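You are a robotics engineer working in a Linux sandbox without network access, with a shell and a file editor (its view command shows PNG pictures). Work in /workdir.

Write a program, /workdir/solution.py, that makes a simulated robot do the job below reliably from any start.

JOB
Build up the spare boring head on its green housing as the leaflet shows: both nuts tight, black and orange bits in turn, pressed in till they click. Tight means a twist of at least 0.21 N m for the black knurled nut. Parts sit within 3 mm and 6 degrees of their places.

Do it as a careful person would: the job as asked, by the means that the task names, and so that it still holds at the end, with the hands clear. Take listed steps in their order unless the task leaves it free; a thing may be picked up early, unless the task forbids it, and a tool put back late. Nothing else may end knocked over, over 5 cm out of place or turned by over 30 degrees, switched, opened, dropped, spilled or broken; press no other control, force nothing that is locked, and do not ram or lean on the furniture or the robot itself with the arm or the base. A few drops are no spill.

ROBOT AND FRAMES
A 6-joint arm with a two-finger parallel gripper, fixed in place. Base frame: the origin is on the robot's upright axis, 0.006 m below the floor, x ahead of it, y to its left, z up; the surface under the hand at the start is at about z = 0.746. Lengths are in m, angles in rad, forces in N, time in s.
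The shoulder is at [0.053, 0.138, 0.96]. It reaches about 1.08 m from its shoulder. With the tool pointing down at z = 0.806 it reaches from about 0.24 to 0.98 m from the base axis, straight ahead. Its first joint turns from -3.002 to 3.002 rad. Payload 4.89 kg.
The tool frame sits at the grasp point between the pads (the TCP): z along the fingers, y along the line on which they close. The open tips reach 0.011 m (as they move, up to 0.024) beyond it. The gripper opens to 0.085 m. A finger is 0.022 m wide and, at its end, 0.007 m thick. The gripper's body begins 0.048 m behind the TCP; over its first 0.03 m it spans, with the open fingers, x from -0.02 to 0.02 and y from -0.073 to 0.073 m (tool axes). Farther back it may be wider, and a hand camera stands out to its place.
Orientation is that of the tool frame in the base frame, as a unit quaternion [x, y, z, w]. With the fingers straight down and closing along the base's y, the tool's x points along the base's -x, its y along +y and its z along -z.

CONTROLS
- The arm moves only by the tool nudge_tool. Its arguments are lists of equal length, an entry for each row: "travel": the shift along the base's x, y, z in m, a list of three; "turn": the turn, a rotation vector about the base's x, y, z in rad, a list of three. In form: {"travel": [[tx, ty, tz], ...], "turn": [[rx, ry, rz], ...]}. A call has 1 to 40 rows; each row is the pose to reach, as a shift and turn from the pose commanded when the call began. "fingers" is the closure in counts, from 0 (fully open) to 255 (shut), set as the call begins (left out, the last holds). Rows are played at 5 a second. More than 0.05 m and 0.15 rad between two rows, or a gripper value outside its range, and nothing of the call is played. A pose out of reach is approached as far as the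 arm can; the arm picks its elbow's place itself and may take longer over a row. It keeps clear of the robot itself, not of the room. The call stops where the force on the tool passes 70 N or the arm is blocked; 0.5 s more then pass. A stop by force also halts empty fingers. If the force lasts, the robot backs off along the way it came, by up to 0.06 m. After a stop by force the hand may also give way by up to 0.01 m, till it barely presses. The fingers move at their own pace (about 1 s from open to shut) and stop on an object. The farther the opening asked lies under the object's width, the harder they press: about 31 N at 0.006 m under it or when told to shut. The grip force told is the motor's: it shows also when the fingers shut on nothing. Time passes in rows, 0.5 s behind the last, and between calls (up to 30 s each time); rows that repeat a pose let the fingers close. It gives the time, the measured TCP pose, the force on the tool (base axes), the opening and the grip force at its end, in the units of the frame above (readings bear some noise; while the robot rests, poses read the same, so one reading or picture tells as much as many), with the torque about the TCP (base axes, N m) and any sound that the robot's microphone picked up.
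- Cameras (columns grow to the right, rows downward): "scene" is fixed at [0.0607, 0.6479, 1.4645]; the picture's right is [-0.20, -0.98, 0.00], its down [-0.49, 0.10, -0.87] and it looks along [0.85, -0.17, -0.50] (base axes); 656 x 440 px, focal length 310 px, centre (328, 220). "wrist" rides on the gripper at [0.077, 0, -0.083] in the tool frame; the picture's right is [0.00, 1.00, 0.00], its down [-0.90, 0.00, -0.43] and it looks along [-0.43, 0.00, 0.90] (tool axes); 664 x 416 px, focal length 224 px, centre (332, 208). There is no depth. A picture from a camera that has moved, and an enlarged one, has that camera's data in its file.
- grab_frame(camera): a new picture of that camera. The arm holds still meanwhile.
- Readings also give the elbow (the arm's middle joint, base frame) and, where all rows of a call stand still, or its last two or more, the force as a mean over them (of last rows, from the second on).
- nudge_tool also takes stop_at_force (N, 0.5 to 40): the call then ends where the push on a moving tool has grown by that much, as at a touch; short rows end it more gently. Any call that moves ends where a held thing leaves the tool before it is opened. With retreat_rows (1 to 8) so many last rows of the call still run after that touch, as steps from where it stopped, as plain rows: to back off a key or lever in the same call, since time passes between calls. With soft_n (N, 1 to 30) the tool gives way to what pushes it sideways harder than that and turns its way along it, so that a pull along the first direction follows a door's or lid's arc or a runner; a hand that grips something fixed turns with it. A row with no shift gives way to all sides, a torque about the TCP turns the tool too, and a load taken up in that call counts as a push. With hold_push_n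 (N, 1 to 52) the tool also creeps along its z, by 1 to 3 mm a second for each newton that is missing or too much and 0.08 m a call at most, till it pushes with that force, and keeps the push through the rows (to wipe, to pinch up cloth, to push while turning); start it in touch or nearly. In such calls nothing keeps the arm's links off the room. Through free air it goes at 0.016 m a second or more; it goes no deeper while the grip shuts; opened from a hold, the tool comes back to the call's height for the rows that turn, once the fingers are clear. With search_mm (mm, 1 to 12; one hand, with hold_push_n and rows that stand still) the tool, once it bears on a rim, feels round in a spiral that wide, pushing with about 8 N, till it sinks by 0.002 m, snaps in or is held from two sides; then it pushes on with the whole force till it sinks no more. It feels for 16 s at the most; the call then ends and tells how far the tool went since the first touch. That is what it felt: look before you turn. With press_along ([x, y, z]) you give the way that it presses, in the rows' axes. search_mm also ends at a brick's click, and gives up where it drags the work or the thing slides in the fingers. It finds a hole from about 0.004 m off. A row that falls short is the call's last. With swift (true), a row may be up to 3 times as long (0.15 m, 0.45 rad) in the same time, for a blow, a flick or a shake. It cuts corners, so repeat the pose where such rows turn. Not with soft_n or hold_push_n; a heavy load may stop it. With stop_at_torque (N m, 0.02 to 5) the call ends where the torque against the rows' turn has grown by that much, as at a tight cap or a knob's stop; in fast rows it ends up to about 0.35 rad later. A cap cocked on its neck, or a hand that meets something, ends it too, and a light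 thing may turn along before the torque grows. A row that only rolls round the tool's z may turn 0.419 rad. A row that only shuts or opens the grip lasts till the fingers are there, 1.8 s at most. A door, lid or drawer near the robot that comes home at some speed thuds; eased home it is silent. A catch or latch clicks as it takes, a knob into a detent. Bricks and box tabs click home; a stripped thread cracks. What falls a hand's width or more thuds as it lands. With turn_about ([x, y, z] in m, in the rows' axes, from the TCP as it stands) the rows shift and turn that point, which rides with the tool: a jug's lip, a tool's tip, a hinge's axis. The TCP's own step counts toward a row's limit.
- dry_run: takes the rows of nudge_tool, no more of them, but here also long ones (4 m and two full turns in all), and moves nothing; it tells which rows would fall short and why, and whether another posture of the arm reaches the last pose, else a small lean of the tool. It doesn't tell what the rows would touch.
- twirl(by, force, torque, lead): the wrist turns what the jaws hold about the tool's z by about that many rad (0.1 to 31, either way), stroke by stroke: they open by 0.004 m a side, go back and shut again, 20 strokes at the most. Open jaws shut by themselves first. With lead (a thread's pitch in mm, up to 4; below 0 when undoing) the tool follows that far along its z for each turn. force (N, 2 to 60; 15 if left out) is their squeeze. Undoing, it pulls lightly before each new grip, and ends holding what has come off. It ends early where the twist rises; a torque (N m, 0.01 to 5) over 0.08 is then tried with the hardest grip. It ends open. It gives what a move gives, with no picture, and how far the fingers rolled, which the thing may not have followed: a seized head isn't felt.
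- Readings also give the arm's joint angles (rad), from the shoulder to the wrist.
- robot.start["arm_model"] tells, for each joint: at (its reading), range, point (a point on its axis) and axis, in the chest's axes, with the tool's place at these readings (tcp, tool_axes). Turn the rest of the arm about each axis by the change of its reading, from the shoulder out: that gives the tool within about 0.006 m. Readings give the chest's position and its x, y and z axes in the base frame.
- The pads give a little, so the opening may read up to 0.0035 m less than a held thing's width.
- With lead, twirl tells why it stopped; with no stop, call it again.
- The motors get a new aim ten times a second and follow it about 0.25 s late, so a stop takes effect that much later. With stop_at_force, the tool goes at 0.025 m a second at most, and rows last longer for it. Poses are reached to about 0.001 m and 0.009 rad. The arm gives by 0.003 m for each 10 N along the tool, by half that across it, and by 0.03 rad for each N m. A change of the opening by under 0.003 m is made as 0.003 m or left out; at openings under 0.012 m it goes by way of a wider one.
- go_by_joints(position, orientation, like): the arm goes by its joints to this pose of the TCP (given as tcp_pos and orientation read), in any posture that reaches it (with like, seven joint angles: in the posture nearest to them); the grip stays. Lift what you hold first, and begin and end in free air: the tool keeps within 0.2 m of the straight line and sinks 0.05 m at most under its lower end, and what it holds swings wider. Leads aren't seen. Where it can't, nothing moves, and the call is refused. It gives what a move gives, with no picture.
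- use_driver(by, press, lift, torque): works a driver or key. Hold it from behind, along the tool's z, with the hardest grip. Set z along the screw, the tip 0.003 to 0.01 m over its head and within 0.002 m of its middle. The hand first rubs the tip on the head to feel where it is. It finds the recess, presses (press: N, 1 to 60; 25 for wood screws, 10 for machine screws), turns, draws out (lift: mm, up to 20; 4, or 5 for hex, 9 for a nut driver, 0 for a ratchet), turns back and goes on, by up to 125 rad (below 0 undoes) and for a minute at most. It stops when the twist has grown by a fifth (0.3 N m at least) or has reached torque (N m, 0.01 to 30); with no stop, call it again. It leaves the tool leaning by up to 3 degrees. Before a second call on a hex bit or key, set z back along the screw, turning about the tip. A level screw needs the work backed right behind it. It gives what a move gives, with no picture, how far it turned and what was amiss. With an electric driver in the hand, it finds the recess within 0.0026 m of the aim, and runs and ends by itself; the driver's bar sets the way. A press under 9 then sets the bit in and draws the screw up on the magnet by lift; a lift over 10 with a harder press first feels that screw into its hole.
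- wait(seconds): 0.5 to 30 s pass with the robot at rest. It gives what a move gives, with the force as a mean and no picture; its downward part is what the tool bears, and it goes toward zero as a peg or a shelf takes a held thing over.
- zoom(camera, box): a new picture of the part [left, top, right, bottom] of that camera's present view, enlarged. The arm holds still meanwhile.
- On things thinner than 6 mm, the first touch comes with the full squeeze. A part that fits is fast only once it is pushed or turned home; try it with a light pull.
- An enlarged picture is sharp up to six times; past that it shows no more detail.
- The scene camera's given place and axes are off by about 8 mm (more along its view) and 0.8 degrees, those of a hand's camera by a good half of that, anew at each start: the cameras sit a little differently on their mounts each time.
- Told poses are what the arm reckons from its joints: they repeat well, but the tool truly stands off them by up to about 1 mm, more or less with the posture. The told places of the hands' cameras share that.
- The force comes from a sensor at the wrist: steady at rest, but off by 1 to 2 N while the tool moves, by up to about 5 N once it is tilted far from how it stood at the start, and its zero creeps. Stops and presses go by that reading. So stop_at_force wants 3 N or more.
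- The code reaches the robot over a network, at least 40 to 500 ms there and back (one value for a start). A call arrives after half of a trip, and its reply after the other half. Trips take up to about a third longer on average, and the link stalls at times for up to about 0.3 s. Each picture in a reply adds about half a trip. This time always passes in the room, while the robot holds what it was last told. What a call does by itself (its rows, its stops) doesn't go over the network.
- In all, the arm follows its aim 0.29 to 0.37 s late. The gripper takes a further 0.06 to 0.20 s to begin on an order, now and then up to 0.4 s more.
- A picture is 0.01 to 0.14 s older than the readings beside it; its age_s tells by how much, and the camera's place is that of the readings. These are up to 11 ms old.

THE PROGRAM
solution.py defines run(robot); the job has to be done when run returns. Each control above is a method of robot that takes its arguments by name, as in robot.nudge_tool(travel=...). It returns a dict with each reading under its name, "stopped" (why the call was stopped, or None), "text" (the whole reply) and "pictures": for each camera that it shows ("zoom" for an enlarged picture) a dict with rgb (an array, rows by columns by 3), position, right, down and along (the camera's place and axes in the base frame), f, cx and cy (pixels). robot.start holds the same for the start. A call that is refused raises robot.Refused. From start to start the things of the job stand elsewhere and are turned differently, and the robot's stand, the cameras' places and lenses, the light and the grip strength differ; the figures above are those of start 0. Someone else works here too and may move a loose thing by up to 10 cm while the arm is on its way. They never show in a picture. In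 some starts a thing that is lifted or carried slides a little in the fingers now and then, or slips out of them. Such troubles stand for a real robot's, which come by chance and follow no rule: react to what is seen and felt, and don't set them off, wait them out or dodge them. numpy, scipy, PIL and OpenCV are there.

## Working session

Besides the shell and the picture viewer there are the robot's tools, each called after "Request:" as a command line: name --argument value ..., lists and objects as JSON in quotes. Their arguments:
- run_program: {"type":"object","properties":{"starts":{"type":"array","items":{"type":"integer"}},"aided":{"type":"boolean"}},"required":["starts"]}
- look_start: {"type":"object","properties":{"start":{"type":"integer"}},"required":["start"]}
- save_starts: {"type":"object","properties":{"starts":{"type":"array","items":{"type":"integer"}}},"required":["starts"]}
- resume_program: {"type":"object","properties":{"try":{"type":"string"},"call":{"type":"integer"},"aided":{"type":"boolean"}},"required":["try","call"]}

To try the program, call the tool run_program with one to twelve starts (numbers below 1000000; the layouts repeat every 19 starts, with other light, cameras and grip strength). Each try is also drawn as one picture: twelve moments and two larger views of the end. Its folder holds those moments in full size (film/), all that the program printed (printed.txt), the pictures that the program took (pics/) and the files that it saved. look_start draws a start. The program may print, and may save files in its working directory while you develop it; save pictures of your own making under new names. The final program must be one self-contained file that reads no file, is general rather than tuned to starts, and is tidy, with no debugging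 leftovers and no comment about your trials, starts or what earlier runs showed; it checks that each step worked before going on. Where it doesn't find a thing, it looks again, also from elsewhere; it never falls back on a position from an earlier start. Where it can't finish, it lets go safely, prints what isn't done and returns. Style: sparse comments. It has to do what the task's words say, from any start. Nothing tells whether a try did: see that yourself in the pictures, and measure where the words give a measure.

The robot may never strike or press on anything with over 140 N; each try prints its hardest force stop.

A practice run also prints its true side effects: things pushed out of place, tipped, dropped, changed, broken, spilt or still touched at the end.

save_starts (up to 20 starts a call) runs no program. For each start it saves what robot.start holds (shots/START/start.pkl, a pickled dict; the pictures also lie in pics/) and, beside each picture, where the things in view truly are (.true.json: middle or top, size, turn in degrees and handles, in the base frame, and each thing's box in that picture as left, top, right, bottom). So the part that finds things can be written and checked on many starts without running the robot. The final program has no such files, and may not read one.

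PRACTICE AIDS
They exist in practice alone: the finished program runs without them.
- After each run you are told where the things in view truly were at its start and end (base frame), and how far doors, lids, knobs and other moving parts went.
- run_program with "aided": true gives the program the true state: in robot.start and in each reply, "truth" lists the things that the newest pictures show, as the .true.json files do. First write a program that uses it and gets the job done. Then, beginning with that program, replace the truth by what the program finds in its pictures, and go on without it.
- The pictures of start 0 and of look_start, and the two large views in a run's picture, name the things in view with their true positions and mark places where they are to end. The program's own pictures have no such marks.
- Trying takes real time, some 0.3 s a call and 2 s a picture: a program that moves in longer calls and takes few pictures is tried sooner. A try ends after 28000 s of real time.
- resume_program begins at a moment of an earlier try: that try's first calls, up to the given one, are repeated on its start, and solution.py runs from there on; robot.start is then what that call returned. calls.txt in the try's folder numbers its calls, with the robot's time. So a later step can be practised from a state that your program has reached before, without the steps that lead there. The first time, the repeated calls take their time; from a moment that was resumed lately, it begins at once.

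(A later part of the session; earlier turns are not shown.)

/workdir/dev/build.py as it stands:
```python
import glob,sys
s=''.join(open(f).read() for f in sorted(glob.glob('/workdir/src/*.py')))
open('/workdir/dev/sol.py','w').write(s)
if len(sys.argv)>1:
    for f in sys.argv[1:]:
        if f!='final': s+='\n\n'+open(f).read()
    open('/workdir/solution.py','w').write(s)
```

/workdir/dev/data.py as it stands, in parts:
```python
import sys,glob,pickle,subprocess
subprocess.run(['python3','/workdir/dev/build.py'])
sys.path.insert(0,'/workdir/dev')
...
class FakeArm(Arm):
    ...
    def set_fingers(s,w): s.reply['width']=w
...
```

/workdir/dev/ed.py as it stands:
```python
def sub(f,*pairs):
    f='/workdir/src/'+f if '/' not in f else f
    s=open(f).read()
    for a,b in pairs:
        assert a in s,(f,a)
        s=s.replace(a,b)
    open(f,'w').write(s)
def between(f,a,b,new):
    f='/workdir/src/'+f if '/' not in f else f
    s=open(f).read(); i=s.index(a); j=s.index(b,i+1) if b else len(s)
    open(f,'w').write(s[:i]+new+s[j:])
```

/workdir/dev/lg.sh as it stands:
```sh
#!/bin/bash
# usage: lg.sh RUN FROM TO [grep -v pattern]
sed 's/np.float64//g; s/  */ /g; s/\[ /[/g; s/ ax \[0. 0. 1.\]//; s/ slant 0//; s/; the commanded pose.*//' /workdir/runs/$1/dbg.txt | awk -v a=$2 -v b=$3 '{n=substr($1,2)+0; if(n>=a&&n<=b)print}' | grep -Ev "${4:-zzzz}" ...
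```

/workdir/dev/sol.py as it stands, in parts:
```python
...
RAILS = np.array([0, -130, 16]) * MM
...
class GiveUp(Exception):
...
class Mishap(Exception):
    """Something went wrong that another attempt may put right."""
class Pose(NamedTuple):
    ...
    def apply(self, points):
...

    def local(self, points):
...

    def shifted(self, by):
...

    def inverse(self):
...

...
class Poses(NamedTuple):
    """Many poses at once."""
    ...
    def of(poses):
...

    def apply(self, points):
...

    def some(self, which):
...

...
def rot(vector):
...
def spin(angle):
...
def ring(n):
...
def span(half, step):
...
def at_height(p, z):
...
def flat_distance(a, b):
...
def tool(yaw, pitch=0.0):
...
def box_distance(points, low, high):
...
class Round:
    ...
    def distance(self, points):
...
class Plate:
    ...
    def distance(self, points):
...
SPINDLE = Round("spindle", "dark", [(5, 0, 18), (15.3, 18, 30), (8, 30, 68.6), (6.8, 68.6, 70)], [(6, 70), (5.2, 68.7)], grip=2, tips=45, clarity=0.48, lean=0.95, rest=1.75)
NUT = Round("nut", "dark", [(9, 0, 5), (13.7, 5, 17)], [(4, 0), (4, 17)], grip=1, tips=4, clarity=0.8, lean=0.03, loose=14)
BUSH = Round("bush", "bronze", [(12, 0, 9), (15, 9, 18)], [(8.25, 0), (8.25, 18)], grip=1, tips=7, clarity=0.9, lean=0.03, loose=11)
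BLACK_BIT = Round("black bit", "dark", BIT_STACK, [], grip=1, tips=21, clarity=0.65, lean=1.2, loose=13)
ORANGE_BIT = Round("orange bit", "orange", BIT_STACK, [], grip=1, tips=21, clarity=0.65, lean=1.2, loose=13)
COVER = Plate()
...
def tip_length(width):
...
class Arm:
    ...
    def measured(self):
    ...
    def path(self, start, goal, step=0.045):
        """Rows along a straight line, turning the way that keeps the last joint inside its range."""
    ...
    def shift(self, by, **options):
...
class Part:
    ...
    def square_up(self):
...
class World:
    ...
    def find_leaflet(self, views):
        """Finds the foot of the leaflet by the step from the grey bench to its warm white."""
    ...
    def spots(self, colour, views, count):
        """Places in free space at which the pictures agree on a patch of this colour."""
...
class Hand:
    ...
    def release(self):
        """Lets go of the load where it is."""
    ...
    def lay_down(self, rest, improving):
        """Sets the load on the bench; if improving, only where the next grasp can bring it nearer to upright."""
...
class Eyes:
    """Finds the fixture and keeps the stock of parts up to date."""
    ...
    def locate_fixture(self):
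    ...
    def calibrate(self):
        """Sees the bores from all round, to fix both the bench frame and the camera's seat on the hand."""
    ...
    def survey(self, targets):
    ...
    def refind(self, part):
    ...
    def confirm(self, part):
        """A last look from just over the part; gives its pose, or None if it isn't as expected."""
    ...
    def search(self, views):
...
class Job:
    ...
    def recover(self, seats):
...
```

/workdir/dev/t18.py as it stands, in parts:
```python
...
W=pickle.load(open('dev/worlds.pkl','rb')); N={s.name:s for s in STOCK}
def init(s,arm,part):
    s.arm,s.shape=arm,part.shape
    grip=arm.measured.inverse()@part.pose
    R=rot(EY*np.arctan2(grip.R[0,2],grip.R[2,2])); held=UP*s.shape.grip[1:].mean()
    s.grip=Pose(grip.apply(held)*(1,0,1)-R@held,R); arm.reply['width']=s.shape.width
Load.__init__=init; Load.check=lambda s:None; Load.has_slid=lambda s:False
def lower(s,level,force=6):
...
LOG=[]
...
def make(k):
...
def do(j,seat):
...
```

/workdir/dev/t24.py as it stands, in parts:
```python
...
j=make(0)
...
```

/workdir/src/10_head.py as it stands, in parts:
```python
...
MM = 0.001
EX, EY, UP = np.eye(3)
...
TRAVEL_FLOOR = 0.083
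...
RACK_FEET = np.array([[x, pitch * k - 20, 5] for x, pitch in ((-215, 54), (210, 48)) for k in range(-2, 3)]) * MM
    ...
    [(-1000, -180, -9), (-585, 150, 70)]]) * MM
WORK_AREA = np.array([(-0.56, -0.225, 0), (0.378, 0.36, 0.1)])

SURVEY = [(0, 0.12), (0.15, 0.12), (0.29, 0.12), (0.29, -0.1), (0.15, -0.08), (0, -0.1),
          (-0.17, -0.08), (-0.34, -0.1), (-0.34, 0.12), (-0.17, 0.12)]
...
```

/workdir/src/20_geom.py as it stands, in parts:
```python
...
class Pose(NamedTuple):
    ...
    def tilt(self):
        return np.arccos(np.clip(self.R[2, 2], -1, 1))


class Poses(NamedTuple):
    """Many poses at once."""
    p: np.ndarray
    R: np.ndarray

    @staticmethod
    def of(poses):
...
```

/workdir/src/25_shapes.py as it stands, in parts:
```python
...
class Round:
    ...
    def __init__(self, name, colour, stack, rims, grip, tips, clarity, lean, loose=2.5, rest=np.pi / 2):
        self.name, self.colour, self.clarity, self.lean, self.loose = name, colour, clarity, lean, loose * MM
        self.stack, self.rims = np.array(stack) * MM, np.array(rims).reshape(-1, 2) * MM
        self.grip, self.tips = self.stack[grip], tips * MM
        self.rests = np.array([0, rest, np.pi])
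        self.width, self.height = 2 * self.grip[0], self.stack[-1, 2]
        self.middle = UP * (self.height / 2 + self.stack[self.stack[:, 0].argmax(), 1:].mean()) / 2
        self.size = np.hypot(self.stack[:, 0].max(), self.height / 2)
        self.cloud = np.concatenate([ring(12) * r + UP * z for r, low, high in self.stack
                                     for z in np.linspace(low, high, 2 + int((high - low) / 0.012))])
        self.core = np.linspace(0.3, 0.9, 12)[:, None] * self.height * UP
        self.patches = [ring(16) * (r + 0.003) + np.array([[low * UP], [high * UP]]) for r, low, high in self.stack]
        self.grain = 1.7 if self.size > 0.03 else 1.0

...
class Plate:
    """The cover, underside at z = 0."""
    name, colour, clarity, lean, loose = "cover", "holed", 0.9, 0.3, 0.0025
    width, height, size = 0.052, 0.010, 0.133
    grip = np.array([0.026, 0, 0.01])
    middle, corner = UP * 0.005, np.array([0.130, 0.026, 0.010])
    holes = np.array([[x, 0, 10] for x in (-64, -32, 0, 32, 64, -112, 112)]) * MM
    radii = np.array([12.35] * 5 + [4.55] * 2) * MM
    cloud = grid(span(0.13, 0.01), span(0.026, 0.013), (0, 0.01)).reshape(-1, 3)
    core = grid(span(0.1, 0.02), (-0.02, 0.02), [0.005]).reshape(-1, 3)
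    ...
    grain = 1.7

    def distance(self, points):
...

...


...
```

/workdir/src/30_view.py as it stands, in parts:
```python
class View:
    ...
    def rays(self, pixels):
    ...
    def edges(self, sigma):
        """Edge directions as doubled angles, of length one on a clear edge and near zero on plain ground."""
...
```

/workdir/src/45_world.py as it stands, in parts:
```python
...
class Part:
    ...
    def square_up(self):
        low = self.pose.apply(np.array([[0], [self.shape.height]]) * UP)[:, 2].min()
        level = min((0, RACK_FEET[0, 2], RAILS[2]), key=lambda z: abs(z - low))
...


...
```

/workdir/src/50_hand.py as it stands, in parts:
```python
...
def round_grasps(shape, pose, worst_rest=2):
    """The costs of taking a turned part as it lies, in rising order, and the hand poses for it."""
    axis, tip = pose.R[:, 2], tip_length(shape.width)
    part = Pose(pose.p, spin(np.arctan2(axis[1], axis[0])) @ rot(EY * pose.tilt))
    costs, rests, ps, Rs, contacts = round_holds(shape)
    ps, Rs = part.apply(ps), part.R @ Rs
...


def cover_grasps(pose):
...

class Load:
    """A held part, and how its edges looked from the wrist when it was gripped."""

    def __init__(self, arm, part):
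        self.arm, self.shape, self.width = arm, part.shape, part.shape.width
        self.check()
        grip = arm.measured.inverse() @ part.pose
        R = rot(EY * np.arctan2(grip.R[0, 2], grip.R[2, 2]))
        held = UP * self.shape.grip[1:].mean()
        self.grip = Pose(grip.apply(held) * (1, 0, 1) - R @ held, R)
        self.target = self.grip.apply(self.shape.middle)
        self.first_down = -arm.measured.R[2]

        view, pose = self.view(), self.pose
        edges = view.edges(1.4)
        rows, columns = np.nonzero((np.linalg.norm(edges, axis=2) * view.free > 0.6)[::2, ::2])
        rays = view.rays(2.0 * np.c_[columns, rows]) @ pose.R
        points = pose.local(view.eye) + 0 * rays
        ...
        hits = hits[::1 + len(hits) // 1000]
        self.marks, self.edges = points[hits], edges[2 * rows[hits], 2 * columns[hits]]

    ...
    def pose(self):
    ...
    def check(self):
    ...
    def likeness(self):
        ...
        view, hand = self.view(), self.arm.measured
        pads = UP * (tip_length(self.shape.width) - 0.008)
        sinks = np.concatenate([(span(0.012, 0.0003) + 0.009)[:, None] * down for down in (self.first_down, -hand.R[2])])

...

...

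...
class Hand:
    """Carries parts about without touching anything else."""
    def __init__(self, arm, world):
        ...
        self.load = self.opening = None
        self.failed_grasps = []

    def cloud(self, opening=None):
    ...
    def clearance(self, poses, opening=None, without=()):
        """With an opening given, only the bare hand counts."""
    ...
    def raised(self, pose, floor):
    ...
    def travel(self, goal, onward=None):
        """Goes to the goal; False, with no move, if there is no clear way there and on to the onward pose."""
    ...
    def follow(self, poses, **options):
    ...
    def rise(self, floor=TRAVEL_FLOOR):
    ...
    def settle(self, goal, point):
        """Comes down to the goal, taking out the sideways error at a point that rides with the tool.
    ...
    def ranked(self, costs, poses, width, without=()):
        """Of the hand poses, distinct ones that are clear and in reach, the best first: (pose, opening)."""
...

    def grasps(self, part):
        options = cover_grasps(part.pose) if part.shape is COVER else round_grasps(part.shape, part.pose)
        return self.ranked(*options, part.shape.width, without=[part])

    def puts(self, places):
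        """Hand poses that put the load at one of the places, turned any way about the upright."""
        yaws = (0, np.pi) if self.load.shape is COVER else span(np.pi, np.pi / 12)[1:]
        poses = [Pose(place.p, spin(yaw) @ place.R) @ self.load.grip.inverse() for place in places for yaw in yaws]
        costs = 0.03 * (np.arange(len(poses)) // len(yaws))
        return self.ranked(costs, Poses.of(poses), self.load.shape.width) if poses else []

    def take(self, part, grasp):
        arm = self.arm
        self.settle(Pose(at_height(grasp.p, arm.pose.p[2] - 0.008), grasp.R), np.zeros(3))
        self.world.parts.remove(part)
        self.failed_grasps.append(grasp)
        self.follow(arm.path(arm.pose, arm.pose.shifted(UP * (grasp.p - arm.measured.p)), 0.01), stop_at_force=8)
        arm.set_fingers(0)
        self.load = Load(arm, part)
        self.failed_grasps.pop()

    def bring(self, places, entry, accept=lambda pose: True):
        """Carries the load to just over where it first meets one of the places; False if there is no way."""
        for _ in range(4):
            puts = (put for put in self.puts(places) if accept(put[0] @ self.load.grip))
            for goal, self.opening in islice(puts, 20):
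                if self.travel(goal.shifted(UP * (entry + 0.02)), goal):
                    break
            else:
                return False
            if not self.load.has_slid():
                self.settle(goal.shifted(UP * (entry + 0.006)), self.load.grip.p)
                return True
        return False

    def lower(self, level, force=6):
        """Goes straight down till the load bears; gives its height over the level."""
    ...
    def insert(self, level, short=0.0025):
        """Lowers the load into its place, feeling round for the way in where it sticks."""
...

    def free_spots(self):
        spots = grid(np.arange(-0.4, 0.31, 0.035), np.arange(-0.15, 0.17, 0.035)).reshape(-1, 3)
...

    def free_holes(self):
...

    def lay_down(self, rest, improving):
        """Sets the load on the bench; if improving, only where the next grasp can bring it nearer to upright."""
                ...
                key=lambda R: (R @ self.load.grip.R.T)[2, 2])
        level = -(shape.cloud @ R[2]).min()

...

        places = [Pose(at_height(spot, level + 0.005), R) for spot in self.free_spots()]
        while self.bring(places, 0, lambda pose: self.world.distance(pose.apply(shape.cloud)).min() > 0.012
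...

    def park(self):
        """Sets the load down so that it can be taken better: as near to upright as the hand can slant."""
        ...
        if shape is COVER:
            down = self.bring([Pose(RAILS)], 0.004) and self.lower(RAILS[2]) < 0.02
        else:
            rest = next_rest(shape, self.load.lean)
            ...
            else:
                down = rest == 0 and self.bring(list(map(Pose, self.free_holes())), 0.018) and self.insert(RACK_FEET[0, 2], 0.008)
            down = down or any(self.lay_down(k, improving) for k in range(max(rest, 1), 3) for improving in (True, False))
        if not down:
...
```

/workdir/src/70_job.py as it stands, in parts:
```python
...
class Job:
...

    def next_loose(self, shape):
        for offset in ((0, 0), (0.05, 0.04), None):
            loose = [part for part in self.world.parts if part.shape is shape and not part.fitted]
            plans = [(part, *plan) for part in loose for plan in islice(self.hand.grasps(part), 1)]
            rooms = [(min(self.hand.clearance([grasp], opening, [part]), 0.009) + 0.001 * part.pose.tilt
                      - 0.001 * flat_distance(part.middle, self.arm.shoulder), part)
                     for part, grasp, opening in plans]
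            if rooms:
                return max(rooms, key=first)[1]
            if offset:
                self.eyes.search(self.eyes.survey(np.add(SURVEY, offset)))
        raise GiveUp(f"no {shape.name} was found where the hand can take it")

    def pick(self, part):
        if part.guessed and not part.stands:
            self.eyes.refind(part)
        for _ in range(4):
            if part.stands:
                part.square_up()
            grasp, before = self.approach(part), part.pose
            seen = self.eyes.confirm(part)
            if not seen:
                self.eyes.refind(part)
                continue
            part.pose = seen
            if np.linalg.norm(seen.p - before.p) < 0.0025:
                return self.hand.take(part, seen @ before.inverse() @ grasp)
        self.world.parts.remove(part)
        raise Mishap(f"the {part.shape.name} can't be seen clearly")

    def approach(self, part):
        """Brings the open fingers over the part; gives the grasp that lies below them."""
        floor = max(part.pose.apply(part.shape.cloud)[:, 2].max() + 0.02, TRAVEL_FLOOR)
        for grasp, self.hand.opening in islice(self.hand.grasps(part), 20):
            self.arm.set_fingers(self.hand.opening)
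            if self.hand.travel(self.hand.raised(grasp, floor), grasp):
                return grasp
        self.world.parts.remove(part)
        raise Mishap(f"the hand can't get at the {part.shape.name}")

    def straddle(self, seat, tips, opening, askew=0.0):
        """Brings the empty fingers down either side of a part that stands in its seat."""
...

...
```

```bash
cd /workdir && cat > /tmp/e.py <<'E'
import sys; sys.path.insert(0,'/workdir/dev')
from ed import *
sub('50_hand.py',('''class Load:
''','''def end_grasps(shape, pose):
    """Costs and hand poses for taking a lying part by its two ends."""
    middle, heading = pose.apply(UP * shape.height / 2), np.arctan2(pose.R[1, 2], pose.R[0, 2])
    ends = pose.apply(np.array([[0], [shape.height]]) * UP)[:, 2]
    ways = np.array(list(product(span(0.008, 0.002), (0.005, 0.003, 0), span(0.6, 0.2), (-np.pi / 2, np.pi / 2))))
    return abs(ways - (0, 0.005, 0, 0)) @ (40, 80, 0.6, 0), Poses.of(
        Pose(at_height(middle, ends.min()), tool(heading + turn, slant))
        @ Pose(EX * aside + UP * (depth - tip_length(shape.height))) for aside, depth, slant, turn in ways)


class Load:
'''),
('''    def take(self, part, grasp):
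        arm = self.arm
''','''    def descend(self, part, grasp):
        arm = self.arm
'''),
('''        arm.set_fingers(0)
        self.load = Load(arm, part)
        self.failed_grasps.pop()
''','''
    def take(self, part, grasp):
        self.descend(part, grasp)
        self.arm.set_fingers(0)
        self.load = Load(self.arm, part)
        self.failed_grasps.pop()

    def drag_clear(self, part, grasp):
        """Pinches a lying part by its ends and draws it a little way, to where it has the most room."""
        arm = self.arm
        self.descend(part, grasp)
        body, fingers = part.pose.apply(part.shape.cloud), grasp.apply(self.cloud(self.opening))
        ways = ring(16)[:, None] * np.linspace(0.005, 0.04, 8)[:, None] + UP * 0.002
        gaps = [self.world.distance(ways[:, :, None] + points).min(2) for points in (body, fingers)]
        gain = np.where(np.minimum.accumulate(np.min(gaps, 0), 1) > 0, gaps[0], -1)
        way = ways[np.unravel_index(gain.argmax(), gain.shape)] * (gain.max() > 0)
        arm.set_fingers(part.shape.height - 0.005)
        arm.shift(way, step=0.005, stop_at_force=10)
        arm.set_fingers(self.opening)
        part.pose = part.pose.shifted(at_height(arm.pose.p - grasp.p, 0))
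        self.world.parts.append(part)
        self.rise()
'''))
between('50_hand.py','    def free_spots','    def lay_down','''    def roomiest(self, spots, height, least):
        room = self.world.distance(spots + UP * height, limit=0.1)
        cost = (-8 * room + 0.5 * flat_distance(spots, self.arm.pose.p)
                + 5 * np.clip(abs(flat_distance(spots, self.arm.shoulder) - 0.62) - 0.16, 0, None))
        return spots[room > least][np.argsort(cost[room > least])[:25]]

''')
sub('50_hand.py',('for spot in self.free_spots()]','for spot in self.roomiest(BENCH_SPOTS, 0.008, 0.03)]'),
('''                down = rest == 0 and self.bring(list(map(Pose, self.free_holes())), 0.018) and self.insert(RACK_FEET[0, 2], 0.008)
''','''                holes = list(map(Pose, self.roomiest(RACK_FEET[self.world.distance(RACK_FEET + UP * 0.04) > 0.0165], 0.09, 0)))
                down = rest == 0 and self.bring(holes, 0.018) and self.insert(RACK_FEET[0, 2], 0.008)
'''))
sub('10_head.py',('''WORK_AREA = ''','''BENCH_SPOTS = np.array([[x, y, 0] for x in range(-400, 310, 35) for y in range(-150, 170, 35)]) * MM
WORK_AREA = '''))
between('70_job.py','    def next_loose','    def straddle','''    def next_loose(self, shape):
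        for offset in ((0, 0), (0.05, 0.04), (-0.06, -0.04), None):
            loose = [part for part in self.world.parts if part.shape is shape and not part.fitted]
            if loose:
                return max(loose, key=self.ease)
            if offset:
                self.eyes.search(self.eyes.survey(np.add(SURVEY, offset)))
        raise GiveUp(f"a {shape.name} is missing")

    def ease(self, part):
        """How readily a part can be taken; below zero if not at all."""
        for grasp, opening in self.hand.grasps(part):
            room = min(self.hand.clearance([grasp], opening, [part]) / MM, 9)
            return room + part.pose.tilt + 1 - flat_distance(part.middle, self.arm.shoulder)
        return -1

    def pick(self, part, may_clear=True):
        if part.guessed and not part.stands:
            self.eyes.refind(part)
        for _ in range(5):
            if part.stands:
                part.square_up()
            grasp, before = self.approach(part, self.hand.grasps(part)), part.pose
            if not grasp and not (may_clear and self.make_room(part)):
                break
            seen = grasp and self.eyes.confirm(part)
            if not seen:
                self.eyes.refind(part)
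                continue
            part.pose = seen
            if np.linalg.norm(seen.p - before.p) < 0.0025:
                return self.hand.take(part, seen @ before.inverse() @ grasp)
        self.world.parts.remove(part)
        raise Mishap(f"the hand can't get at the {part.shape.name}")

    def approach(self, part, grasps):
        """Brings the open fingers over the part; gives the grasp that lies below them, or None."""
        floor = max(part.pose.apply(part.shape.cloud)[:, 2].max() + 0.02, TRAVEL_FLOOR)
        for grasp, self.hand.opening in islice(grasps, 20):
            self.arm.set_fingers(self.hand.opening)
            if self.hand.travel(self.hand.raised(grasp, floor), grasp):
                return grasp
        return None

    def make_room(self, part):
        """Moves a neighbour of a hemmed-in part away, or draws the part itself clear; False if neither can be done."""
        hand, shape = self.hand, part.shape
        gaps = [(other.shape.distance(other.pose.local(part.pose.apply(shape.cloud))).min(), other)
                for other in self.world.parts if other is not part and not other.fitted and other.shape is not COVER]
        neighbours = [other for gap, other in sorted(gaps, key=first) if gap < 0.035 and self.ease(other) > 0]
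        if neighbours:
            self.pick(neighbours[0], may_clear=False)
            return bool(hand.park())
        grasp = shape is not COVER and abs(part.pose.R[2, 2]) < 0.6 and self.approach(
            part, hand.ranked(*end_grasps(shape, part.pose), shape.height, without=[part]))
        if grasp:
            hand.drag_clear(part, grasp)
        return bool(grasp)

''')
E
python3 /tmp/e.py && cat > dev/t28.py <<'E'
# planning for parts that have rolled against something
import sys; sys.path.insert(0,'/workdir/dev')
import data; real_pick=data.Job.pick
from t18 import *
Job.pick=real_pick
Eyes.refind=lambda s,p: setattr(p,'guessed',False); Eyes.confirm=lambda s,p:p.pose
t0,d0=Hand.take,Hand.drag_clear
def take(s,p,g): t0(s,p,g); LOG.append('%s(t%.0f)'%(p.shape.name[:2],np.degrees(p.pose.tilt)))
def drag(s,p,g): a=p.pose.p; d0(s,p,g); LOG.append('drag%s'%((p.pose.p-a)[:2]*1000).round())
Hand.take,Hand.drag_clear=take,drag
rng=np.random.default_rng(int(sys.argv[1]))
for shape,step,tilt in [(SPINDLE,0,1.75),(NUT,2,np.pi/2),(NUT,2,np.pi),(BUSH,3,np.pi/2),(BUSH,3,1.22),(BUSH,3,np.pi),(BLACK_BIT,4,np.pi/2),(ORANGE_BIT,4,np.pi/2)]*int(sys.argv[2]):
    k=rng.choice([0,1,2,3,4,5,6,7,8,10,11,12,13,14]); j=make(k); LOG.clear()
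    for seats in j.steps[:step]:
        for seat in seats:
            p=next(p for p in j.world.parts if p.shape is seat.shape and not p.fitted); p.fitted=True; p.pose=Pose(seat.foot)
    p=next(p for p in j.world.parts if p.shape is shape); j.world.parts.remove(p)
    while 1:
        R=spin(rng.integers(4)*np.pi/2+rng.normal(0,.25))@rot(EY*tilt); p.pose=Pose(np.array([rng.uniform(-.3,.3),rng.uniform(-.19,.16),-(shape.cloud@R[2]).min()]),R)
        if 0<j.world.distance(p.pose.apply(shape.cloud)).min()<.002 and j.world.distance(p.middle+UP*.015)>0: break
    j.world.parts.append(p); seat=j.steps[step][0]; seat.shape=shape; seat.part=p; t=time.time(); s0='%s t%.0f at %s ax %s'%(shape.name,np.degrees(tilt),(p.middle*1000).round(),R[:2,2].round(1))
    try: do(j,seat)
    except (GiveUp,Mishap) as e: LOG.append('!!'+str(e)+' '+s0)
    print(k,'%.0fs'%(time.time()-t),' '.join(LOG),flush=True)
E
(python3 dev/t28.py 1 5 > /tmp/o1 2>&1 & sleep 2; python3 dev/t28.py 2 5 > /tmp/o2 2>&1; wait; cat /tmp/o1 /tmp/o2 | grep -c drag; cat /tmp/o1 /tmp/o2 | wc -l; grep -h -A8 'Traceback' /tmp/o1 /tmp/o2; grep -h '!!' /tmp/o1 /tmp/o2| cut -c1-200)
```

```text
13
80
4 3s bu(t0) or(t0) or(t0) or(t0) or(t0) !!the hand can't get at the spindle spindle t100 at [227. 124.  15.] ax [-0.9 -0.4]
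2 2s bl(t0) bl(t0) bl(t0) bl(t0) bl(t0) !!the hand can't get at the black bit black bit t90 at [188. -96.   8.] ax [ 0. -1.]
4 10s or(t0) or(t0) or(t0) or(t0) or(t0) !!the hand can't get at the spindle spindle t100 at [239.  19.  15.] ax [0. 1.]
0 12s bl(t0) bl(t0) bl(t0) bl(t0) bl(t0) !!the hand can't get at the nut nut t90 at [165.   4.  13.] ax [-0.2 -1. ]
3 0s !!the hand can't get at the spindle spindle t100 at [-170.   18.   15.] ax [-0.4  0.9]
12 8s bl(t0) or(t0) or(t0) or(t0) or(t0) !!the hand can't get at the spindle spindle t100 at [180. -19.  15.] ax [0.2 1. ]
11 6s bl(t0) bl(t0) bl(t0) bl(t0) bl(t0) !!the hand can't get at the orange bit orange bit t90 at [ 211. -147.    8.] ax [-1.   0.1]
8 1s sp(t0) !!the hand can't get at the spindle spindle t100 at [-47. -73.  15.] ax [-0.8 -0.5]
10 0s !!the hand can't get at the black bit black bit t90 at [-185.  -19.    8.] ax [-0.1  1. ]
6 13s bu(t0) bl(t0) bl(t0) bl(t0) bl(t0) !!the hand can't get at the spindle spindle t100 at [ 162. -118.   15.] ax [-0.9 -0.3]
11 3s bl(t0) bl(t0) bl(t0) bl(t0) bl(t0) !!the hand can't get at the bush bush t70 at [165. -19.  15.] ax [ 0.2 -0.9]
5 4s bl(t0) bl(t0) bl(t0) bl(t0) bl(t0) !!the hand can't get at the black bit black bit t90 at [188.  -3.   8.] ax [0. 1.]
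14 2s bl(t0) bl(t0) bl(t0) bl(t0) bl(t0) !!the hand can't get at the orange bit orange bit t90 at [239. -83.   8.] ax [ 0.3 -1. ]
```

```bash
cd /workdir && cat > /tmp/e.py <<'E'
import sys; sys.path.insert(0,'/workdir/dev')
from ed import *
between('50_hand.py','def end_grasps','class Load','''def end_grasps(shape, pose):
    """Costs and hand poses for taking a lying part by its two ends."""
    ends = pose.apply(shape.ends)
    middle, heading = at_height(ends.mean(0), ends[:, 2].min()), np.arctan2(pose.R[1, 2], pose.R[0, 2])
    costs, poses = [], []
    for near, far, depth, slant, side in product(*[span(0.0105, 0.0035)] * 2, (0.005, 0.002), span(0.6, 0.3), (-1, 1)):
        R = tool(heading + side * np.pi / 2 + np.clip((far - near) / shape.height, -0.2, 0.2), slant)
        poses.append(Pose(middle, R) @ Pose(EX * (near + far) / 2 + UP * (depth - tip_length(shape.height))))
        costs.append(6000 * (near ** 2 + far ** 2) - 80 * depth + 0.6 * abs(slant))
    return np.array(costs), Poses.of(poses)


''')
sub('25_shapes.py',('''        self.core = np.linspace''','''        self.ends = np.array([[0], [self.height]]) * UP
        self.core = np.linspace'''),
('''    holes = np.array([[x, 0, 10]''','''    ends = np.array([[0], [height]]) * UP
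    holes = np.array([[x, 0, 10]'''))
sub('45_world.py',('self.pose.apply(np.array([[0], [self.shape.height]]) * UP)','self.pose.apply(self.shape.ends)'))
between('50_hand.py','    def roomiest','    def lay_down','''    def roomiest(self, spots, height):
        cost = (-8 * self.world.distance(spots + UP * height, limit=0.1) + 0.5 * flat_distance(spots, self.arm.pose.p)
                + 5 * np.clip(abs(flat_distance(spots, self.arm.shoulder) - 0.62) - 0.16, 0, None)
                + sum(flat_distance(spots, place) < 0.25 for place in self.crowded))
        return spots[np.argsort(cost)[:25]]

''')
sub('50_hand.py',('self.roomiest(BENCH_SPOTS, 0.008, 0.03)','self.roomiest(BENCH_SPOTS, 0.008)'),
('''holes = list(map(Pose, self.roomiest(RACK_FEET[self.world.distance(RACK_FEET + UP * 0.04) > 0.0165], 0.09, 0)))
                down = rest == 0 and self.bring(holes, 0.018)''','''holes = self.roomiest(RACK_FEET[self.world.distance(RACK_FEET + UP * 0.04) > 0.0165], 0.09)
                down = rest == 0 and self.bring(list(map(Pose, holes)), 0.018)'''),
('self.failed_grasps = []','self.failed_grasps, self.crowded = [], []'))
between('70_job.py','    def make_room','    def straddle','''    def make_room(self, part):
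        """Draws a hemmed-in part clear, or else moves a neighbour away; False if neither can be done."""
        hand, shape = self.hand, part.shape
        if shape is not COVER and abs(part.pose.R[2, 2]) < 0.6:
            grasp = self.approach(part, hand.ranked(*end_grasps(shape, part.pose), shape.height, without=[part]))
            if grasp and hand.drag_clear(part, grasp):
                return True
        gaps = [(other.shape.distance(other.pose.local(part.pose.apply(shape.cloud))).min(), other)
                for other in self.world.parts if other is not part and not other.fitted and other.shape is not COVER]
        for gap, other in sorted(gaps, key=first):
            if gap < 0.05 and self.ease(other) > 0:
                hand.crowded.append(part.middle)
                self.pick(other, may_clear=False)
                hand.park()
                return True
        return False

''')
between('50_hand.py','    def drag_clear','    def bring','''    def drag_clear(self, part, grasp):
        """Pinches a lying part by its ends and draws it a little way; False if it would gain no room."""
        arm = self.arm
        ways = ring(16)[:, None] * np.linspace(0, 0.08, 17)[:, None] + UP * 0.002
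        body, fingers = (np.array([self.world.distance(way[:, None] + points, [part]).min(1) for way in ways])
                         for points in (part.pose.apply(part.shape.cloud), grasp.apply(self.cloud(self.opening))))
        clear = np.logical_and.accumulate((body > min(body[0, 0], 0) - 0.001) & (fingers > 0), 1)
        gain = (body - body[0, 0] - 0.1 * flat_distance(ways, 0)) * clear
        if gain.max() < 0.003:
            return False
        self.descend(part, grasp)
        arm.set_fingers(part.shape.height - 0.005)
        arm.shift(ways.reshape(-1, 3)[gain.argmax()], step=0.005, stop_at_force=10)
        arm.set_fingers(self.opening)
        part.pose = part.pose.shifted(at_height(arm.pose.p - grasp.p, 0))
        self.world.parts.append(part)
        self.rise()
        return True

''')
E
python3 /tmp/e.py && (python3 dev/t28.py 1 5 > /tmp/o1 2>&1 & sleep 2; python3 dev/t28.py 2 5 > /tmp/o2 2>&1; wait; cat /tmp/o1 /tmp/o2 | grep drag | cut -c1-90; cat /tmp/o1 /tmp/o2 | wc -l; grep -h -A8 'Traceback' /tmp/o1 /tmp/o2; grep -h '!!' /tmp/o1 /tmp/o2| cut -c1-200)
```

```text
12 1s drag[ 7. 34.] !!the hand can't get at the bush bush t90 at [-31.  52.  14.] ax [1.  
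8 1s drag[44.  9.] !!the hand can't get at the black bit black bit t90 at [-94. -83.   8.]
4 2s drag[0. 0.] bu(t0) drag[ 6. 29.] or(t0) sp(t100)
1 0s drag[11. 17.] !!the hand can't get at the nut nut t90 at [-178.   41.   13.] ax [0.1 
2 1s drag[-29.  -6.] bl(t0) bl(t90)
4 1s drag[29.  6.] or(t0) sp(t100) sp(t100)
0 3s drag[8. 6.] or(t0) drag[0. 0.] bl(t0) drag[0. 0.] !!the hand can't get at the nut nut
3 0s drag[ -6. -29.] !!the hand can't get at the black bit black bit t90 at [-208. -178.  
3 0s drag[0. 0.] !!the hand can't get at the spindle spindle t100 at [-170.   18.   15.] a
10 0s drag[19. 29.] !!the hand can't get at the black bit black bit t90 at [-220.  134.   
14 0s drag[-29.   6.] !!the hand can't get at the orange bit orange bit t90 at [-247.   81
12 3s drag[-16. -78.] bl(t0) sp(t100) sp(t100)
12 1s drag[-29.   6.] !!the hand can't get at the nut nut t90 at [-251.  -35.   13.] ax [-
13 0s drag[16. 78.] !!the hand can't get at the bush bush t70 at [-176.    1.   15.] ax [0
1 0s drag[ -6. -29.] !!the hand can't get at the black bit black bit t90 at [ 218. -147.  
13 2s drag[ -6. -29.] bl(t0) or(t90)
11 1s drag[ -6. -29.] bl(t0) or(t90)
0 0s drag[-59. -12.] !!the hand can't get at the nut nut t90 at [-221.  138.   13.] ax [1.
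3 0s drag[ 33. -22.] !!the hand can't get at the bush bush t90 at [-178.  -64.   14.] ax [
10 0s drag[12.  8.] !!the hand can't get at the black bit black bit t90 at [-185.  -19.   
6 1s drag[34. -7.] bu(t0) sp(t100) sp(t100)
2 0s drag[ 6. 29.] !!the hand can't get at the nut nut t90 at [10. 53. 13.] ax [1.  0.1]
11 1s drag[-15. -74.] bl(t0) bu(t70) bu(t0)
5 3s drag[-15.   3.] bl(t0) drag[0. 0.] or(t0) drag[0. 0.] bl(t0) drag[0. 0.] or(t0) drag[
14 1s drag[29.  6.] bl(t0) or(t90)
80
12 1s drag[ 7. 34.] !!the hand can't get at the bush bush t90 at [-31.  52.  14.] ax [1.  0.2]
8 1s drag[44.  9.] !!the hand can't get at the black bit black bit t90 at [-94. -83.   8.] ax [-1.   0.2]
1 0s drag[11. 17.] !!the hand can't get at the nut nut t90 at [-178.   41.   13.] ax [0.1 1. ]
0 3s drag[8. 6.] or(t0) drag[0. 0.] bl(t0) drag[0. 0.] !!the hand can't get at the nut nut t90 at [165.   4.  13.] ax [-0.2 -1. ]
3 0s drag[ -6. -29.] !!the hand can't get at the black bit black bit t90 at [-208. -178.    8.] ax [ 0.9 -0.4]
3 0s drag[0. 0.] !!the hand can't get at the spindle spindle t100 at [-170.   18.   15.] ax [-0.4  0.9]
10 0s drag[19. 29.] !!the hand can't get at the black bit black bit t90 at [-220.  134.    8.] ax [ 0.9 -0.3]
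14 0s drag[-29.   6.] !!the hand can't get at the orange bit orange bit t90 at [-247.   81.    8.] ax [-0.1 -1. ]
12 1s drag[-29.   6.] !!the hand can't get at the nut nut t90 at [-251.  -35.   13.] ax [-0.3 -0.9]
13 0s drag[16. 78.] !!the hand can't get at the bush bush t70 at [-176.    1.   15.] ax [0.3 0.9]
1 0s drag[ -6. -29.] !!the hand can't get at the black bit black bit t90 at [ 218. -147.    8.] ax [1.  0.1]
8 1s sp(t0) !!the hand can't get at the spindle spindle t100 at [-47. -73.  15.] ax [-0.8 -0.5]
0 0s drag[-59. -12.] !!the hand can't get at the nut nut t90 at [-221.  138.   13.] ax [1.  0.1]
3 0s drag[ 33. -22.] !!the hand can't get at the bush bush t90 at [-178.  -64.   14.] ax [-0.  1.]
10 0s drag[12.  8.] !!the hand can't get at the black bit black bit t90 at [-185.  -19.    8.] ax [-0.1  1. ]
6 6s bu(t0) bl(t0) bu(t0) bl(t0) !!the hand can't get at the spindle spindle t100 at [ 162. -118.   15.] ax [-0.9 -0.3]
2 0s drag[ 6. 29.] !!the hand can't get at the nut nut t90 at [10. 53. 13.] ax [1.  0.1]
5 3s drag[-15.   3.] bl(t0) drag[0. 0.] or(t0) drag[0. 0.] bl(t0) drag[0. 0.] or(t0) drag[0. 0.] !!the hand can't get at the black bit black bit t90 at [188.  -3.   8.] ax [0. 1.]
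```

```bash
cd /workdir && sed -i "s/^def drag(s,p,g): .*/def drag(s,p,g): a=p.pose.p; r=d0(s,p,g); LOG.append('drag%s'%((p.pose.p-a)[:2]*1000).round()); return r/" dev/t28.py && cat > /tmp/e.py <<'E'
import sys; sys.path.insert(0,'/workdir/dev')
from ed import *
sub('50_hand.py',('''        gain = (body - body[0, 0]''','''        clear &= box_distance((part.middle + ways)[..., :2], *WORK_AREA[:, :2]) < -0.035
        gain = (body - body[0, 0]'''))
E
python3 /tmp/e.py && (python3 dev/t28.py 1 5 > /tmp/o1 2>&1 & sleep 2; python3 dev/t28.py 2 5 > /tmp/o2 2>&1; wait; cat /tmp/o1 /tmp/o2 | grep -c drag; grep -h -A8 'Traceback' /tmp/o1 /tmp/o2; grep -h '!!' /tmp/o1 /tmp/o2| sed "s/the hand can't get at the//" | cut -c1-200)
```

```text
25
0 3s drag[8. 6.] drag[0. 0.] or(t0) drag[0. 0.] bl(t0) drag[0. 0.] !! nut nut t90 at [165.   4.  13.] ax [-0.2 -1. ]
3 0s drag[0. 0.] !! spindle spindle t100 at [-170.   18.   15.] ax [-0.4  0.9]
8 1s sp(t0) !! spindle spindle t100 at [-47. -73.  15.] ax [-0.8 -0.5]
10 0s drag[12.  8.] drag[0. 0.] !! black bit black bit t90 at [-185.  -19.    8.] ax [-0.1  1. ]
6 6s bu(t0) bl(t0) bu(t0) bl(t0) !! spindle spindle t100 at [ 162. -118.   15.] ax [-0.9 -0.3]
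5 3s drag[-15.   3.] drag[0. 0.] bl(t0) drag[0. 0.] or(t0) drag[0. 0.] bl(t0) drag[0. 0.] or(t0) !! black bit black bit t90 at [188.  -3.   8.] ax [0. 1.]
```

```bash
cd /workdir && cat > /tmp/e.py <<'E'
import sys; sys.path.insert(0,'/workdir/dev')
from ed import *
between('50_hand.py','    def descend','    def bring','''    def take(self, part, grasp):
        arm = self.arm
        self.settle(Pose(at_height(grasp.p, arm.pose.p[2] - 0.008), grasp.R), np.zeros(3))
        self.world.parts.remove(part)
        self.failed_grasps.append(grasp)
        self.follow(arm.path(arm.pose, arm.pose.shifted(UP * (grasp.p - arm.measured.p)), 0.01), stop_at_force=8)
        arm.set_fingers(0 if self.opening < 0.07 else 0.06)
        self.load = Load(arm, part)
        self.failed_grasps.pop()

''')
between('50_hand.py','    def grasps','    def puts','''    def grasps(self, part):
        shape, pose = part.shape, part.pose
        yield from self.ranked(*(cover_grasps(pose) if shape is COVER else round_grasps(shape, pose)), shape.width, [part])
        if shape is not COVER and abs(pose.R[2, 2]) < 0.5:
            yield from self.ranked(*end_grasps(shape, pose), shape.height, [part])

''')
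sub('20_geom.py',('''        return np.arccos(np.clip(self.R[2, 2], -1, 1))
''','''        return np.arccos(np.clip(self.R[2, 2], -1, 1))

    @property
    def heading(self):
        return np.arctan2(self.R[1, 2], self.R[0, 2])

    def unrolled(self):
        return Pose(self.p, spin(self.heading) @ rot(EY * self.tilt))
'''))
sub('50_hand.py',('''    axis, tip = pose.R[:, 2], tip_length(shape.width)
    part = Pose(pose.p, spin(np.arctan2(axis[1], axis[0])) @ rot(EY * pose.tilt))
''','''    part, tip = pose.unrolled(), tip_length(shape.width)
'''),
('''    middle, heading = at_height(ends.mean(0), ends[:, 2].min()), np.arctan2(pose.R[1, 2], pose.R[0, 2])
''','''    middle = at_height(ends.mean(0), ends[:, 2].min())
'''),('R = tool(heading + side','R = tool(pose.heading + side'),
('''        self.arm, self.shape, self.width = arm, part.shape, part.shape.width
        self.check()
        grip = arm.measured.inverse() @ part.pose
        R = rot(EY * np.arctan2(grip.R[0, 2], grip.R[2, 2]))
        held = UP * self.shape.grip[1:].mean()
        self.grip = Pose(grip.apply(held) * (1, 0, 1) - R @ held, R)
        self.target = self.grip.apply(self.shape.middle)
        self.first_down = -arm.measured.R[2]

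        view, pose = self.view(), self.pose
''','''        self.arm, self.shape = arm, part.shape
        grip = arm.measured.inverse() @ part.pose.unrolled()
        if abs(grip.R[1, 2]) > 0.8:  # held by its ends
            self.grip, self.width = grip, arm.width if arm.width > self.shape.height - 0.005 else self.shape.height
        else:
            R = rot(EY * np.arctan2(grip.R[0, 2], grip.R[2, 2]))
            held = UP * self.shape.grip[1:].mean()
            self.grip, self.width = Pose(grip.apply(held) * (1, 0, 1) - R @ held, R), self.shape.width
        self.check()
        self.target = self.grip.apply(self.shape.middle)
        self.first_down = -arm.measured.R[2]
        self.marks, self.edges = self.find_marks()

    def find_marks(self):
        view, pose = self.view(), self.pose
'''),
('''rays = view.rays(2.0 * np.c_[columns, rows]) @ pose.R''','''rays = view.rays(2.0 * np.c_[columns, rows]) @ pose.R'''),
('        self.marks, self.edges = points[hits], edges[2','        return points[hits], edges[2'),
('tip_length(self.shape.width) - 0.008','tip_length(self.width) - 0.008'),
('Poses.of(poses), self.load.shape.width)','Poses.of(poses), self.load.width)'))
between('70_job.py','    def make_room','        gaps =','''    def make_room(self, part):
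        """Moves a neighbour of a hemmed-in part away; False if there is none to move."""
''')
sub('70_job.py',('part.pose.apply(shape.cloud))).min(), other)','part.pose.apply(part.shape.cloud))).min(), other)'),
('''                hand.crowded.append(part.middle)
                self.pick(other, may_clear=False)
                hand.park()''','''                self.hand.crowded.append(part.middle)
                self.pick(other, may_clear=False)
                self.hand.park()'''))
between('/workdir/dev/t18.py','def init(','Load.check=','Load.find_marks=lambda s:(0,0); ')
sub('/workdir/dev/t18.py',("Load.check=lambda s:None","Load.check=lambda s:s.arm.reply.update(width=s.width)"))
between('/workdir/dev/t28.py','t0,d0=','rng=','''t0=Hand.take
def take(s,p,g): t0(s,p,g); LOG.append('%s(t%.0f%s)'%(p.shape.name[:2],np.degrees(p.pose.tilt),' ends'*int(abs(s.load.grip.R[1,2])>.7)))
Hand.take=take
''')
E
python3 /tmp/e.py && (python3 dev/t28.py 1 5 > /tmp/o1 2>&1 & sleep 2; python3 dev/t28.py 2 5 > /tmp/o2 2>&1; wait; cat /tmp/o1 /tmp/o2 | grep -c ends; grep -h -A8 'Traceback' /tmp/o1 /tmp/o2; grep -h '!!' /tmp/o1 /tmp/o2| sed "s/the hand can't get at the//" | cut -c1-200; grep -h ends /tmp/o1 | head -8)
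```

```text
25
8 1s sp(t0) !! spindle spindle t100 at [-47. -73.  15.] ax [-0.8 -0.5]
6 5s bu(t0) bl(t0) bu(t0) bl(t0) !! spindle spindle t100 at [ 162. -118.   15.] ax [-0.9 -0.3]
12 1s bu(t90 ends) bu(t90) bu(t0)
8 1s bl(t90 ends) bl(t90)
4 0s sp(t100 ends) sp(t100)
1 0s nu(t90 ends) nu(t90) nu(t0)
2 0s bl(t90 ends) bl(t90)
4 0s sp(t100 ends) sp(t100)
0 1s nu(t90 ends) nu(t90) nu(t0)
3 0s bl(t90 ends) bl(t90)
```

```bash
cd /workdir && cat > dev/exp4.py <<'E'
# development only: lays parts on their sides and takes them by their ends, off centre
_g0, _e0 = Hand.grasps, end_grasps
MODE = [None]
def _grasps(s, part):
    if MODE[0] == 'slant':
        c, P = round_grasps(part.shape, part.pose); k = abs(P.R[:, 2, 2] + .707) < .03
        return s.ranked(c[k], P.some(k), part.shape.width, [part])
    if MODE[0] == 'ends':
        c, P = _e0(part.shape, part.pose)
        off = abs(np.einsum('ni,ni->n', part.pose.apply(part.shape.ends).mean(0) - P.p, P.R[:, :, 0]))
        k = off > (.0095 if _os.getcwd().endswith('0') else .005)
        return s.ranked(c[k], P.some(k), part.shape.height, [part])
    return _g0(s, part)
Hand.grasps = _grasps
def _build(s):
    s.eyes.locate_fixture(); s.eyes.calibrate(); views = s.eyes.survey(SURVEY); s.world.find_leaflet(views); s.eyes.search(views)
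    for shape in (BLACK_BIT, SPINDLE, BUSH, NUT, ORANGE_BIT):
        try:
            MODE[0] = 'slant'; part = s.next_loose(shape); s.pick(part); assert s.hand.lay_down(1, False); part = s.hand.release(); s.hand.rise()
            MODE[0] = 'ends'; s.pick(part); part = s.hand.park(); MODE[0] = None; s.eyes.refind(part); print(shape.name, 'ok')
        except Mishap as e:
            print(shape.name, MODE, e); MODE[0] = None; s.recover(s.steps[0])
Job.build = _build
E
python3 dev/build.py dev/rec.py dev/trace.py dev/exp4.py
```

```text
(no output)
```

Request:
run_program --starts '[0,4]' --aided true

```text
start 0: the program ran to its end; ended at 98 s after 91 calls; force stops 0; side effects: head bit is still touched; picture: runs/017_start0/film.png
truly, at the start (base frame, m): geared spindle middle [0.768, 0.612, 0.781], turned -112.0 degrees; geared spindle middle [0.777, 0.353, 0.781], turned -75.0 degrees; geared spindle middle [0.627, 0.448, 0.781], turned -87.0 degrees; geared spindle middle [0.782, 0.689, 0.781], turned -92.0 degrees; geared spindle middle [0.684, 0.579, 0.781], turned 43.0 degrees; head cover middle [0.543, 0.33, 0.767], turned -92.0 degrees; bronze bush middle [0.819, 0.07, 0.755], turned 64.0 degrees; bronze bush middle [0.478, 0.298, 0.755], turned -97.0 degrees; bronze bush middle [0.65, 0.027, 0.755], turned 51.0 degrees; bronze bush middle [0.605, 0.26, 0.755], turned 92.0 degrees; bronze bush middle [0.769, 0.179, 0.755], turned -158.0 degrees; black knurled nut middle [0.583, 0.717, 0.754], turned 152.0 degrees; black knurled nut middle [0.781, 0.472, 0.754], turned -73.0 degrees; black boring bit middle [0.549, 0.12, 0.788], turned -92.0 degrees; orange boring bit middle [0.693, 0.114, 0.788], turned -92.0 degrees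; black boring bit middle [0.597, 0.118, 0.788], turned -92.0 degrees
truly, at the end (base frame, m): geared spindle middle [0.768, 0.612, 0.781], turned -112.0 degrees; geared spindle middle [0.777, 0.353, 0.781], turned -75.0 degrees; geared spindle middle [0.627, 0.448, 0.781], turned -87.0 degrees; geared spindle middle [0.782, 0.689, 0.781], turned -92.0 degrees; geared spindle middle [0.684, 0.579, 0.781], turned 43.0 degrees; head cover middle [0.543, 0.33, 0.767], turned -92.0 degrees; bronze bush middle [0.819, 0.07, 0.755], turned 64.0 degrees; bronze bush middle [0.478, 0.298, 0.755], turned -97.0 degrees; bronze bush middle [0.65, 0.027, 0.755], turned 51.0 degrees; bronze bush middle [0.605, 0.26, 0.755], turned 92.0 degrees; bronze bush middle [0.769, 0.179, 0.755], turned -158.0 degrees; black knurled nut middle [0.583, 0.717, 0.754], turned 152.0 degrees; black knurled nut middle [0.781, 0.472, 0.754], turned -73.0 degrees; black boring bit middle [0.549, 0.119, 0.788], turned -93.0 degrees; orange boring bit middle [0.693, 0.114, 0.788], turned -92.0 degrees; black boring bit middle [0.597, 0.118, 0.788], turned -92.0 degrees
Traceback (most recent call last):
  File "solution.py", line 1721, in run
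    _run(_REC)
    ~~~~^^^^^^
  File "solution.py", line 1654, in run
    job.build()
    ~~~~~~~~~^^
  File "solution.py", line 1797, in _build
    MODE[0] = 'slant'; part = s.next_loose(shape); s.pick(part); assert s.hand.lay_down(1, False); part = s.hand.release(); s.hand.rise()
                                                                        ~~~~~~~~~~~~~~~^^^^^^^^^^
AssertionError

/workdir/runs/017_start0 calls 91 time 97.6 cpu 13

start 4: the program ran to its end; ended at 88 s after 91 calls; force stops 0; side effects: head bit is still touched; picture: runs/017_start4/film.png
truly, at the start (base frame, m): geared spindle middle [0.793, 0.417, 0.769], turned 53.0 degrees; geared spindle middle [0.484, 0.468, 0.769], turned -11.0 degrees; geared spindle middle [0.586, 0.651, 0.769], turned -111.0 degrees; geared spindle middle [0.714, 0.61, 0.769], turned 156.0 degrees; geared spindle middle [0.641, 0.591, 0.769], turned 2.0 degrees; head cover middle [0.536, 0.304, 0.755], turned -92.0 degrees; bronze bush middle [0.794, 0.091, 0.743], turned 1.0 degrees; bronze bush middle [0.742, -0.031, 0.743], turned 53.0 degrees; bronze bush middle [0.608, 0.27, 0.743], turned -36.0 degrees; bronze bush middle [0.794, 0.252, 0.743], turned 46.0 degrees; bronze bush middle [0.737, 0.274, 0.743], turned -124.0 degrees; black knurled nut middle [0.811, 0.616, 0.742], turned -2.0 degrees; black knurled nut middle [0.81, 0.327, 0.742], turned 132.0 degrees; black boring bit middle [0.541, 0.094, 0.776], turned -92.0 degrees; orange boring bit middle [0.685, 0.087, 0.776], turned -92.0 degrees; black boring bit middle [0.589, 0.091, 0.776], turned -92.0 degrees
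truly, at the end (base frame, m): geared spindle middle [0.793, 0.417, 0.769], turned 53.0 degrees; geared spindle middle [0.484, 0.468, 0.769], turned -11.0 degrees; geared spindle middle [0.586, 0.651, 0.769], turned -111.0 degrees; geared spindle middle [0.714, 0.61, 0.769], turned 156.0 degrees; geared spindle middle [0.641, 0.591, 0.769], turned 2.0 degrees; head cover middle [0.536, 0.304, 0.755], turned -92.0 degrees; bronze bush middle [0.794, 0.091, 0.743], turned 1.0 degrees; bronze bush middle [0.742, -0.031, 0.743], turned 53.0 degrees; bronze bush middle [0.608, 0.27, 0.743], turned -36.0 degrees; bronze bush middle [0.794, 0.252, 0.743], turned 46.0 degrees; bronze bush middle [0.737, 0.274, 0.743], turned -124.0 degrees; black knurled nut middle [0.811, 0.616, 0.742], turned -2.0 degrees; black knurled nut middle [0.81, 0.327, 0.742], turned 132.0 degrees; black boring bit middle [0.541, 0.094, 0.776], turned -92.0 degrees; orange boring bit middle [0.685, 0.087, 0.776], turned -92.0 degrees; black boring bit middle [0.589, 0.091, 0.776], turned -92.0 degrees
Traceback (most recent call last):
  File "solution.py", line 1721, in run
    _run(_REC)
    ~~~~^^^^^^
  File "solution.py", line 1654, in run
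    job.build()
    ~~~~~~~~~^^
  File "solution.py", line 1797, in _build
    MODE[0] = 'slant'; part = s.next_loose(shape); s.pick(part); assert s.hand.lay_down(1, False); part = s.hand.release(); s.hand.rise()
                                                                        ~~~~~~~~~~~~~~~^^^^^^^^^^
AssertionError

/workdir/runs/017_start4 calls 91 time 87.8 cpu 10
```

```bash
cd /workdir && for s in 0 4; do bash dev/lg.sh 017_start$s 70 900 'settle|confirm|pick|take_stock|lean 45|park|likeness [0-9. ]*$' | cut -c1-150; done
```

```text
(no output)
```

```bash
cd /workdir && cat > /tmp/e.py <<'E'
import sys; sys.path.insert(0,'/workdir/dev')
from ed import *
sub('50_hand.py',('level = -(shape.cloud @ R[2]).min()','level = -(self.load.grip.local(self.cloud()) @ R[2]).min()'),
('and self.lower(RAILS[2]) < 0.02\n','and self.lower(RAILS[2]) < 0.02 or self.lay_down(0, False)\n'))
sub('25_shapes.py',('''    ends = np.array([[0], [height]]) * UP
''','''    ends, rests = np.array([[0], [height]]) * UP, np.zeros(1)
'''))
E
python3 /tmp/e.py && python3 dev/t28.py 3 1 | cut -c1-100 && python3 dev/build.py dev/rec.py dev/trace.py dev/exp4.py
```

```text
12 1s sp(t100 ends) sp(t100)
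14 1s nu(t90) nu(t90) nu(t0)
7 2s nu(t180) nu(t90) nu(t0)
5 1s bu(t90) bu(t90) bu(t0)
10 0s bu(t70) bu(t90) bu(t0)
8 0s bu(t180) bu(t90) bu(t0)
8 2s bl(t90) bl(t90)
8 1s or(t90 ends) or(t90)
```

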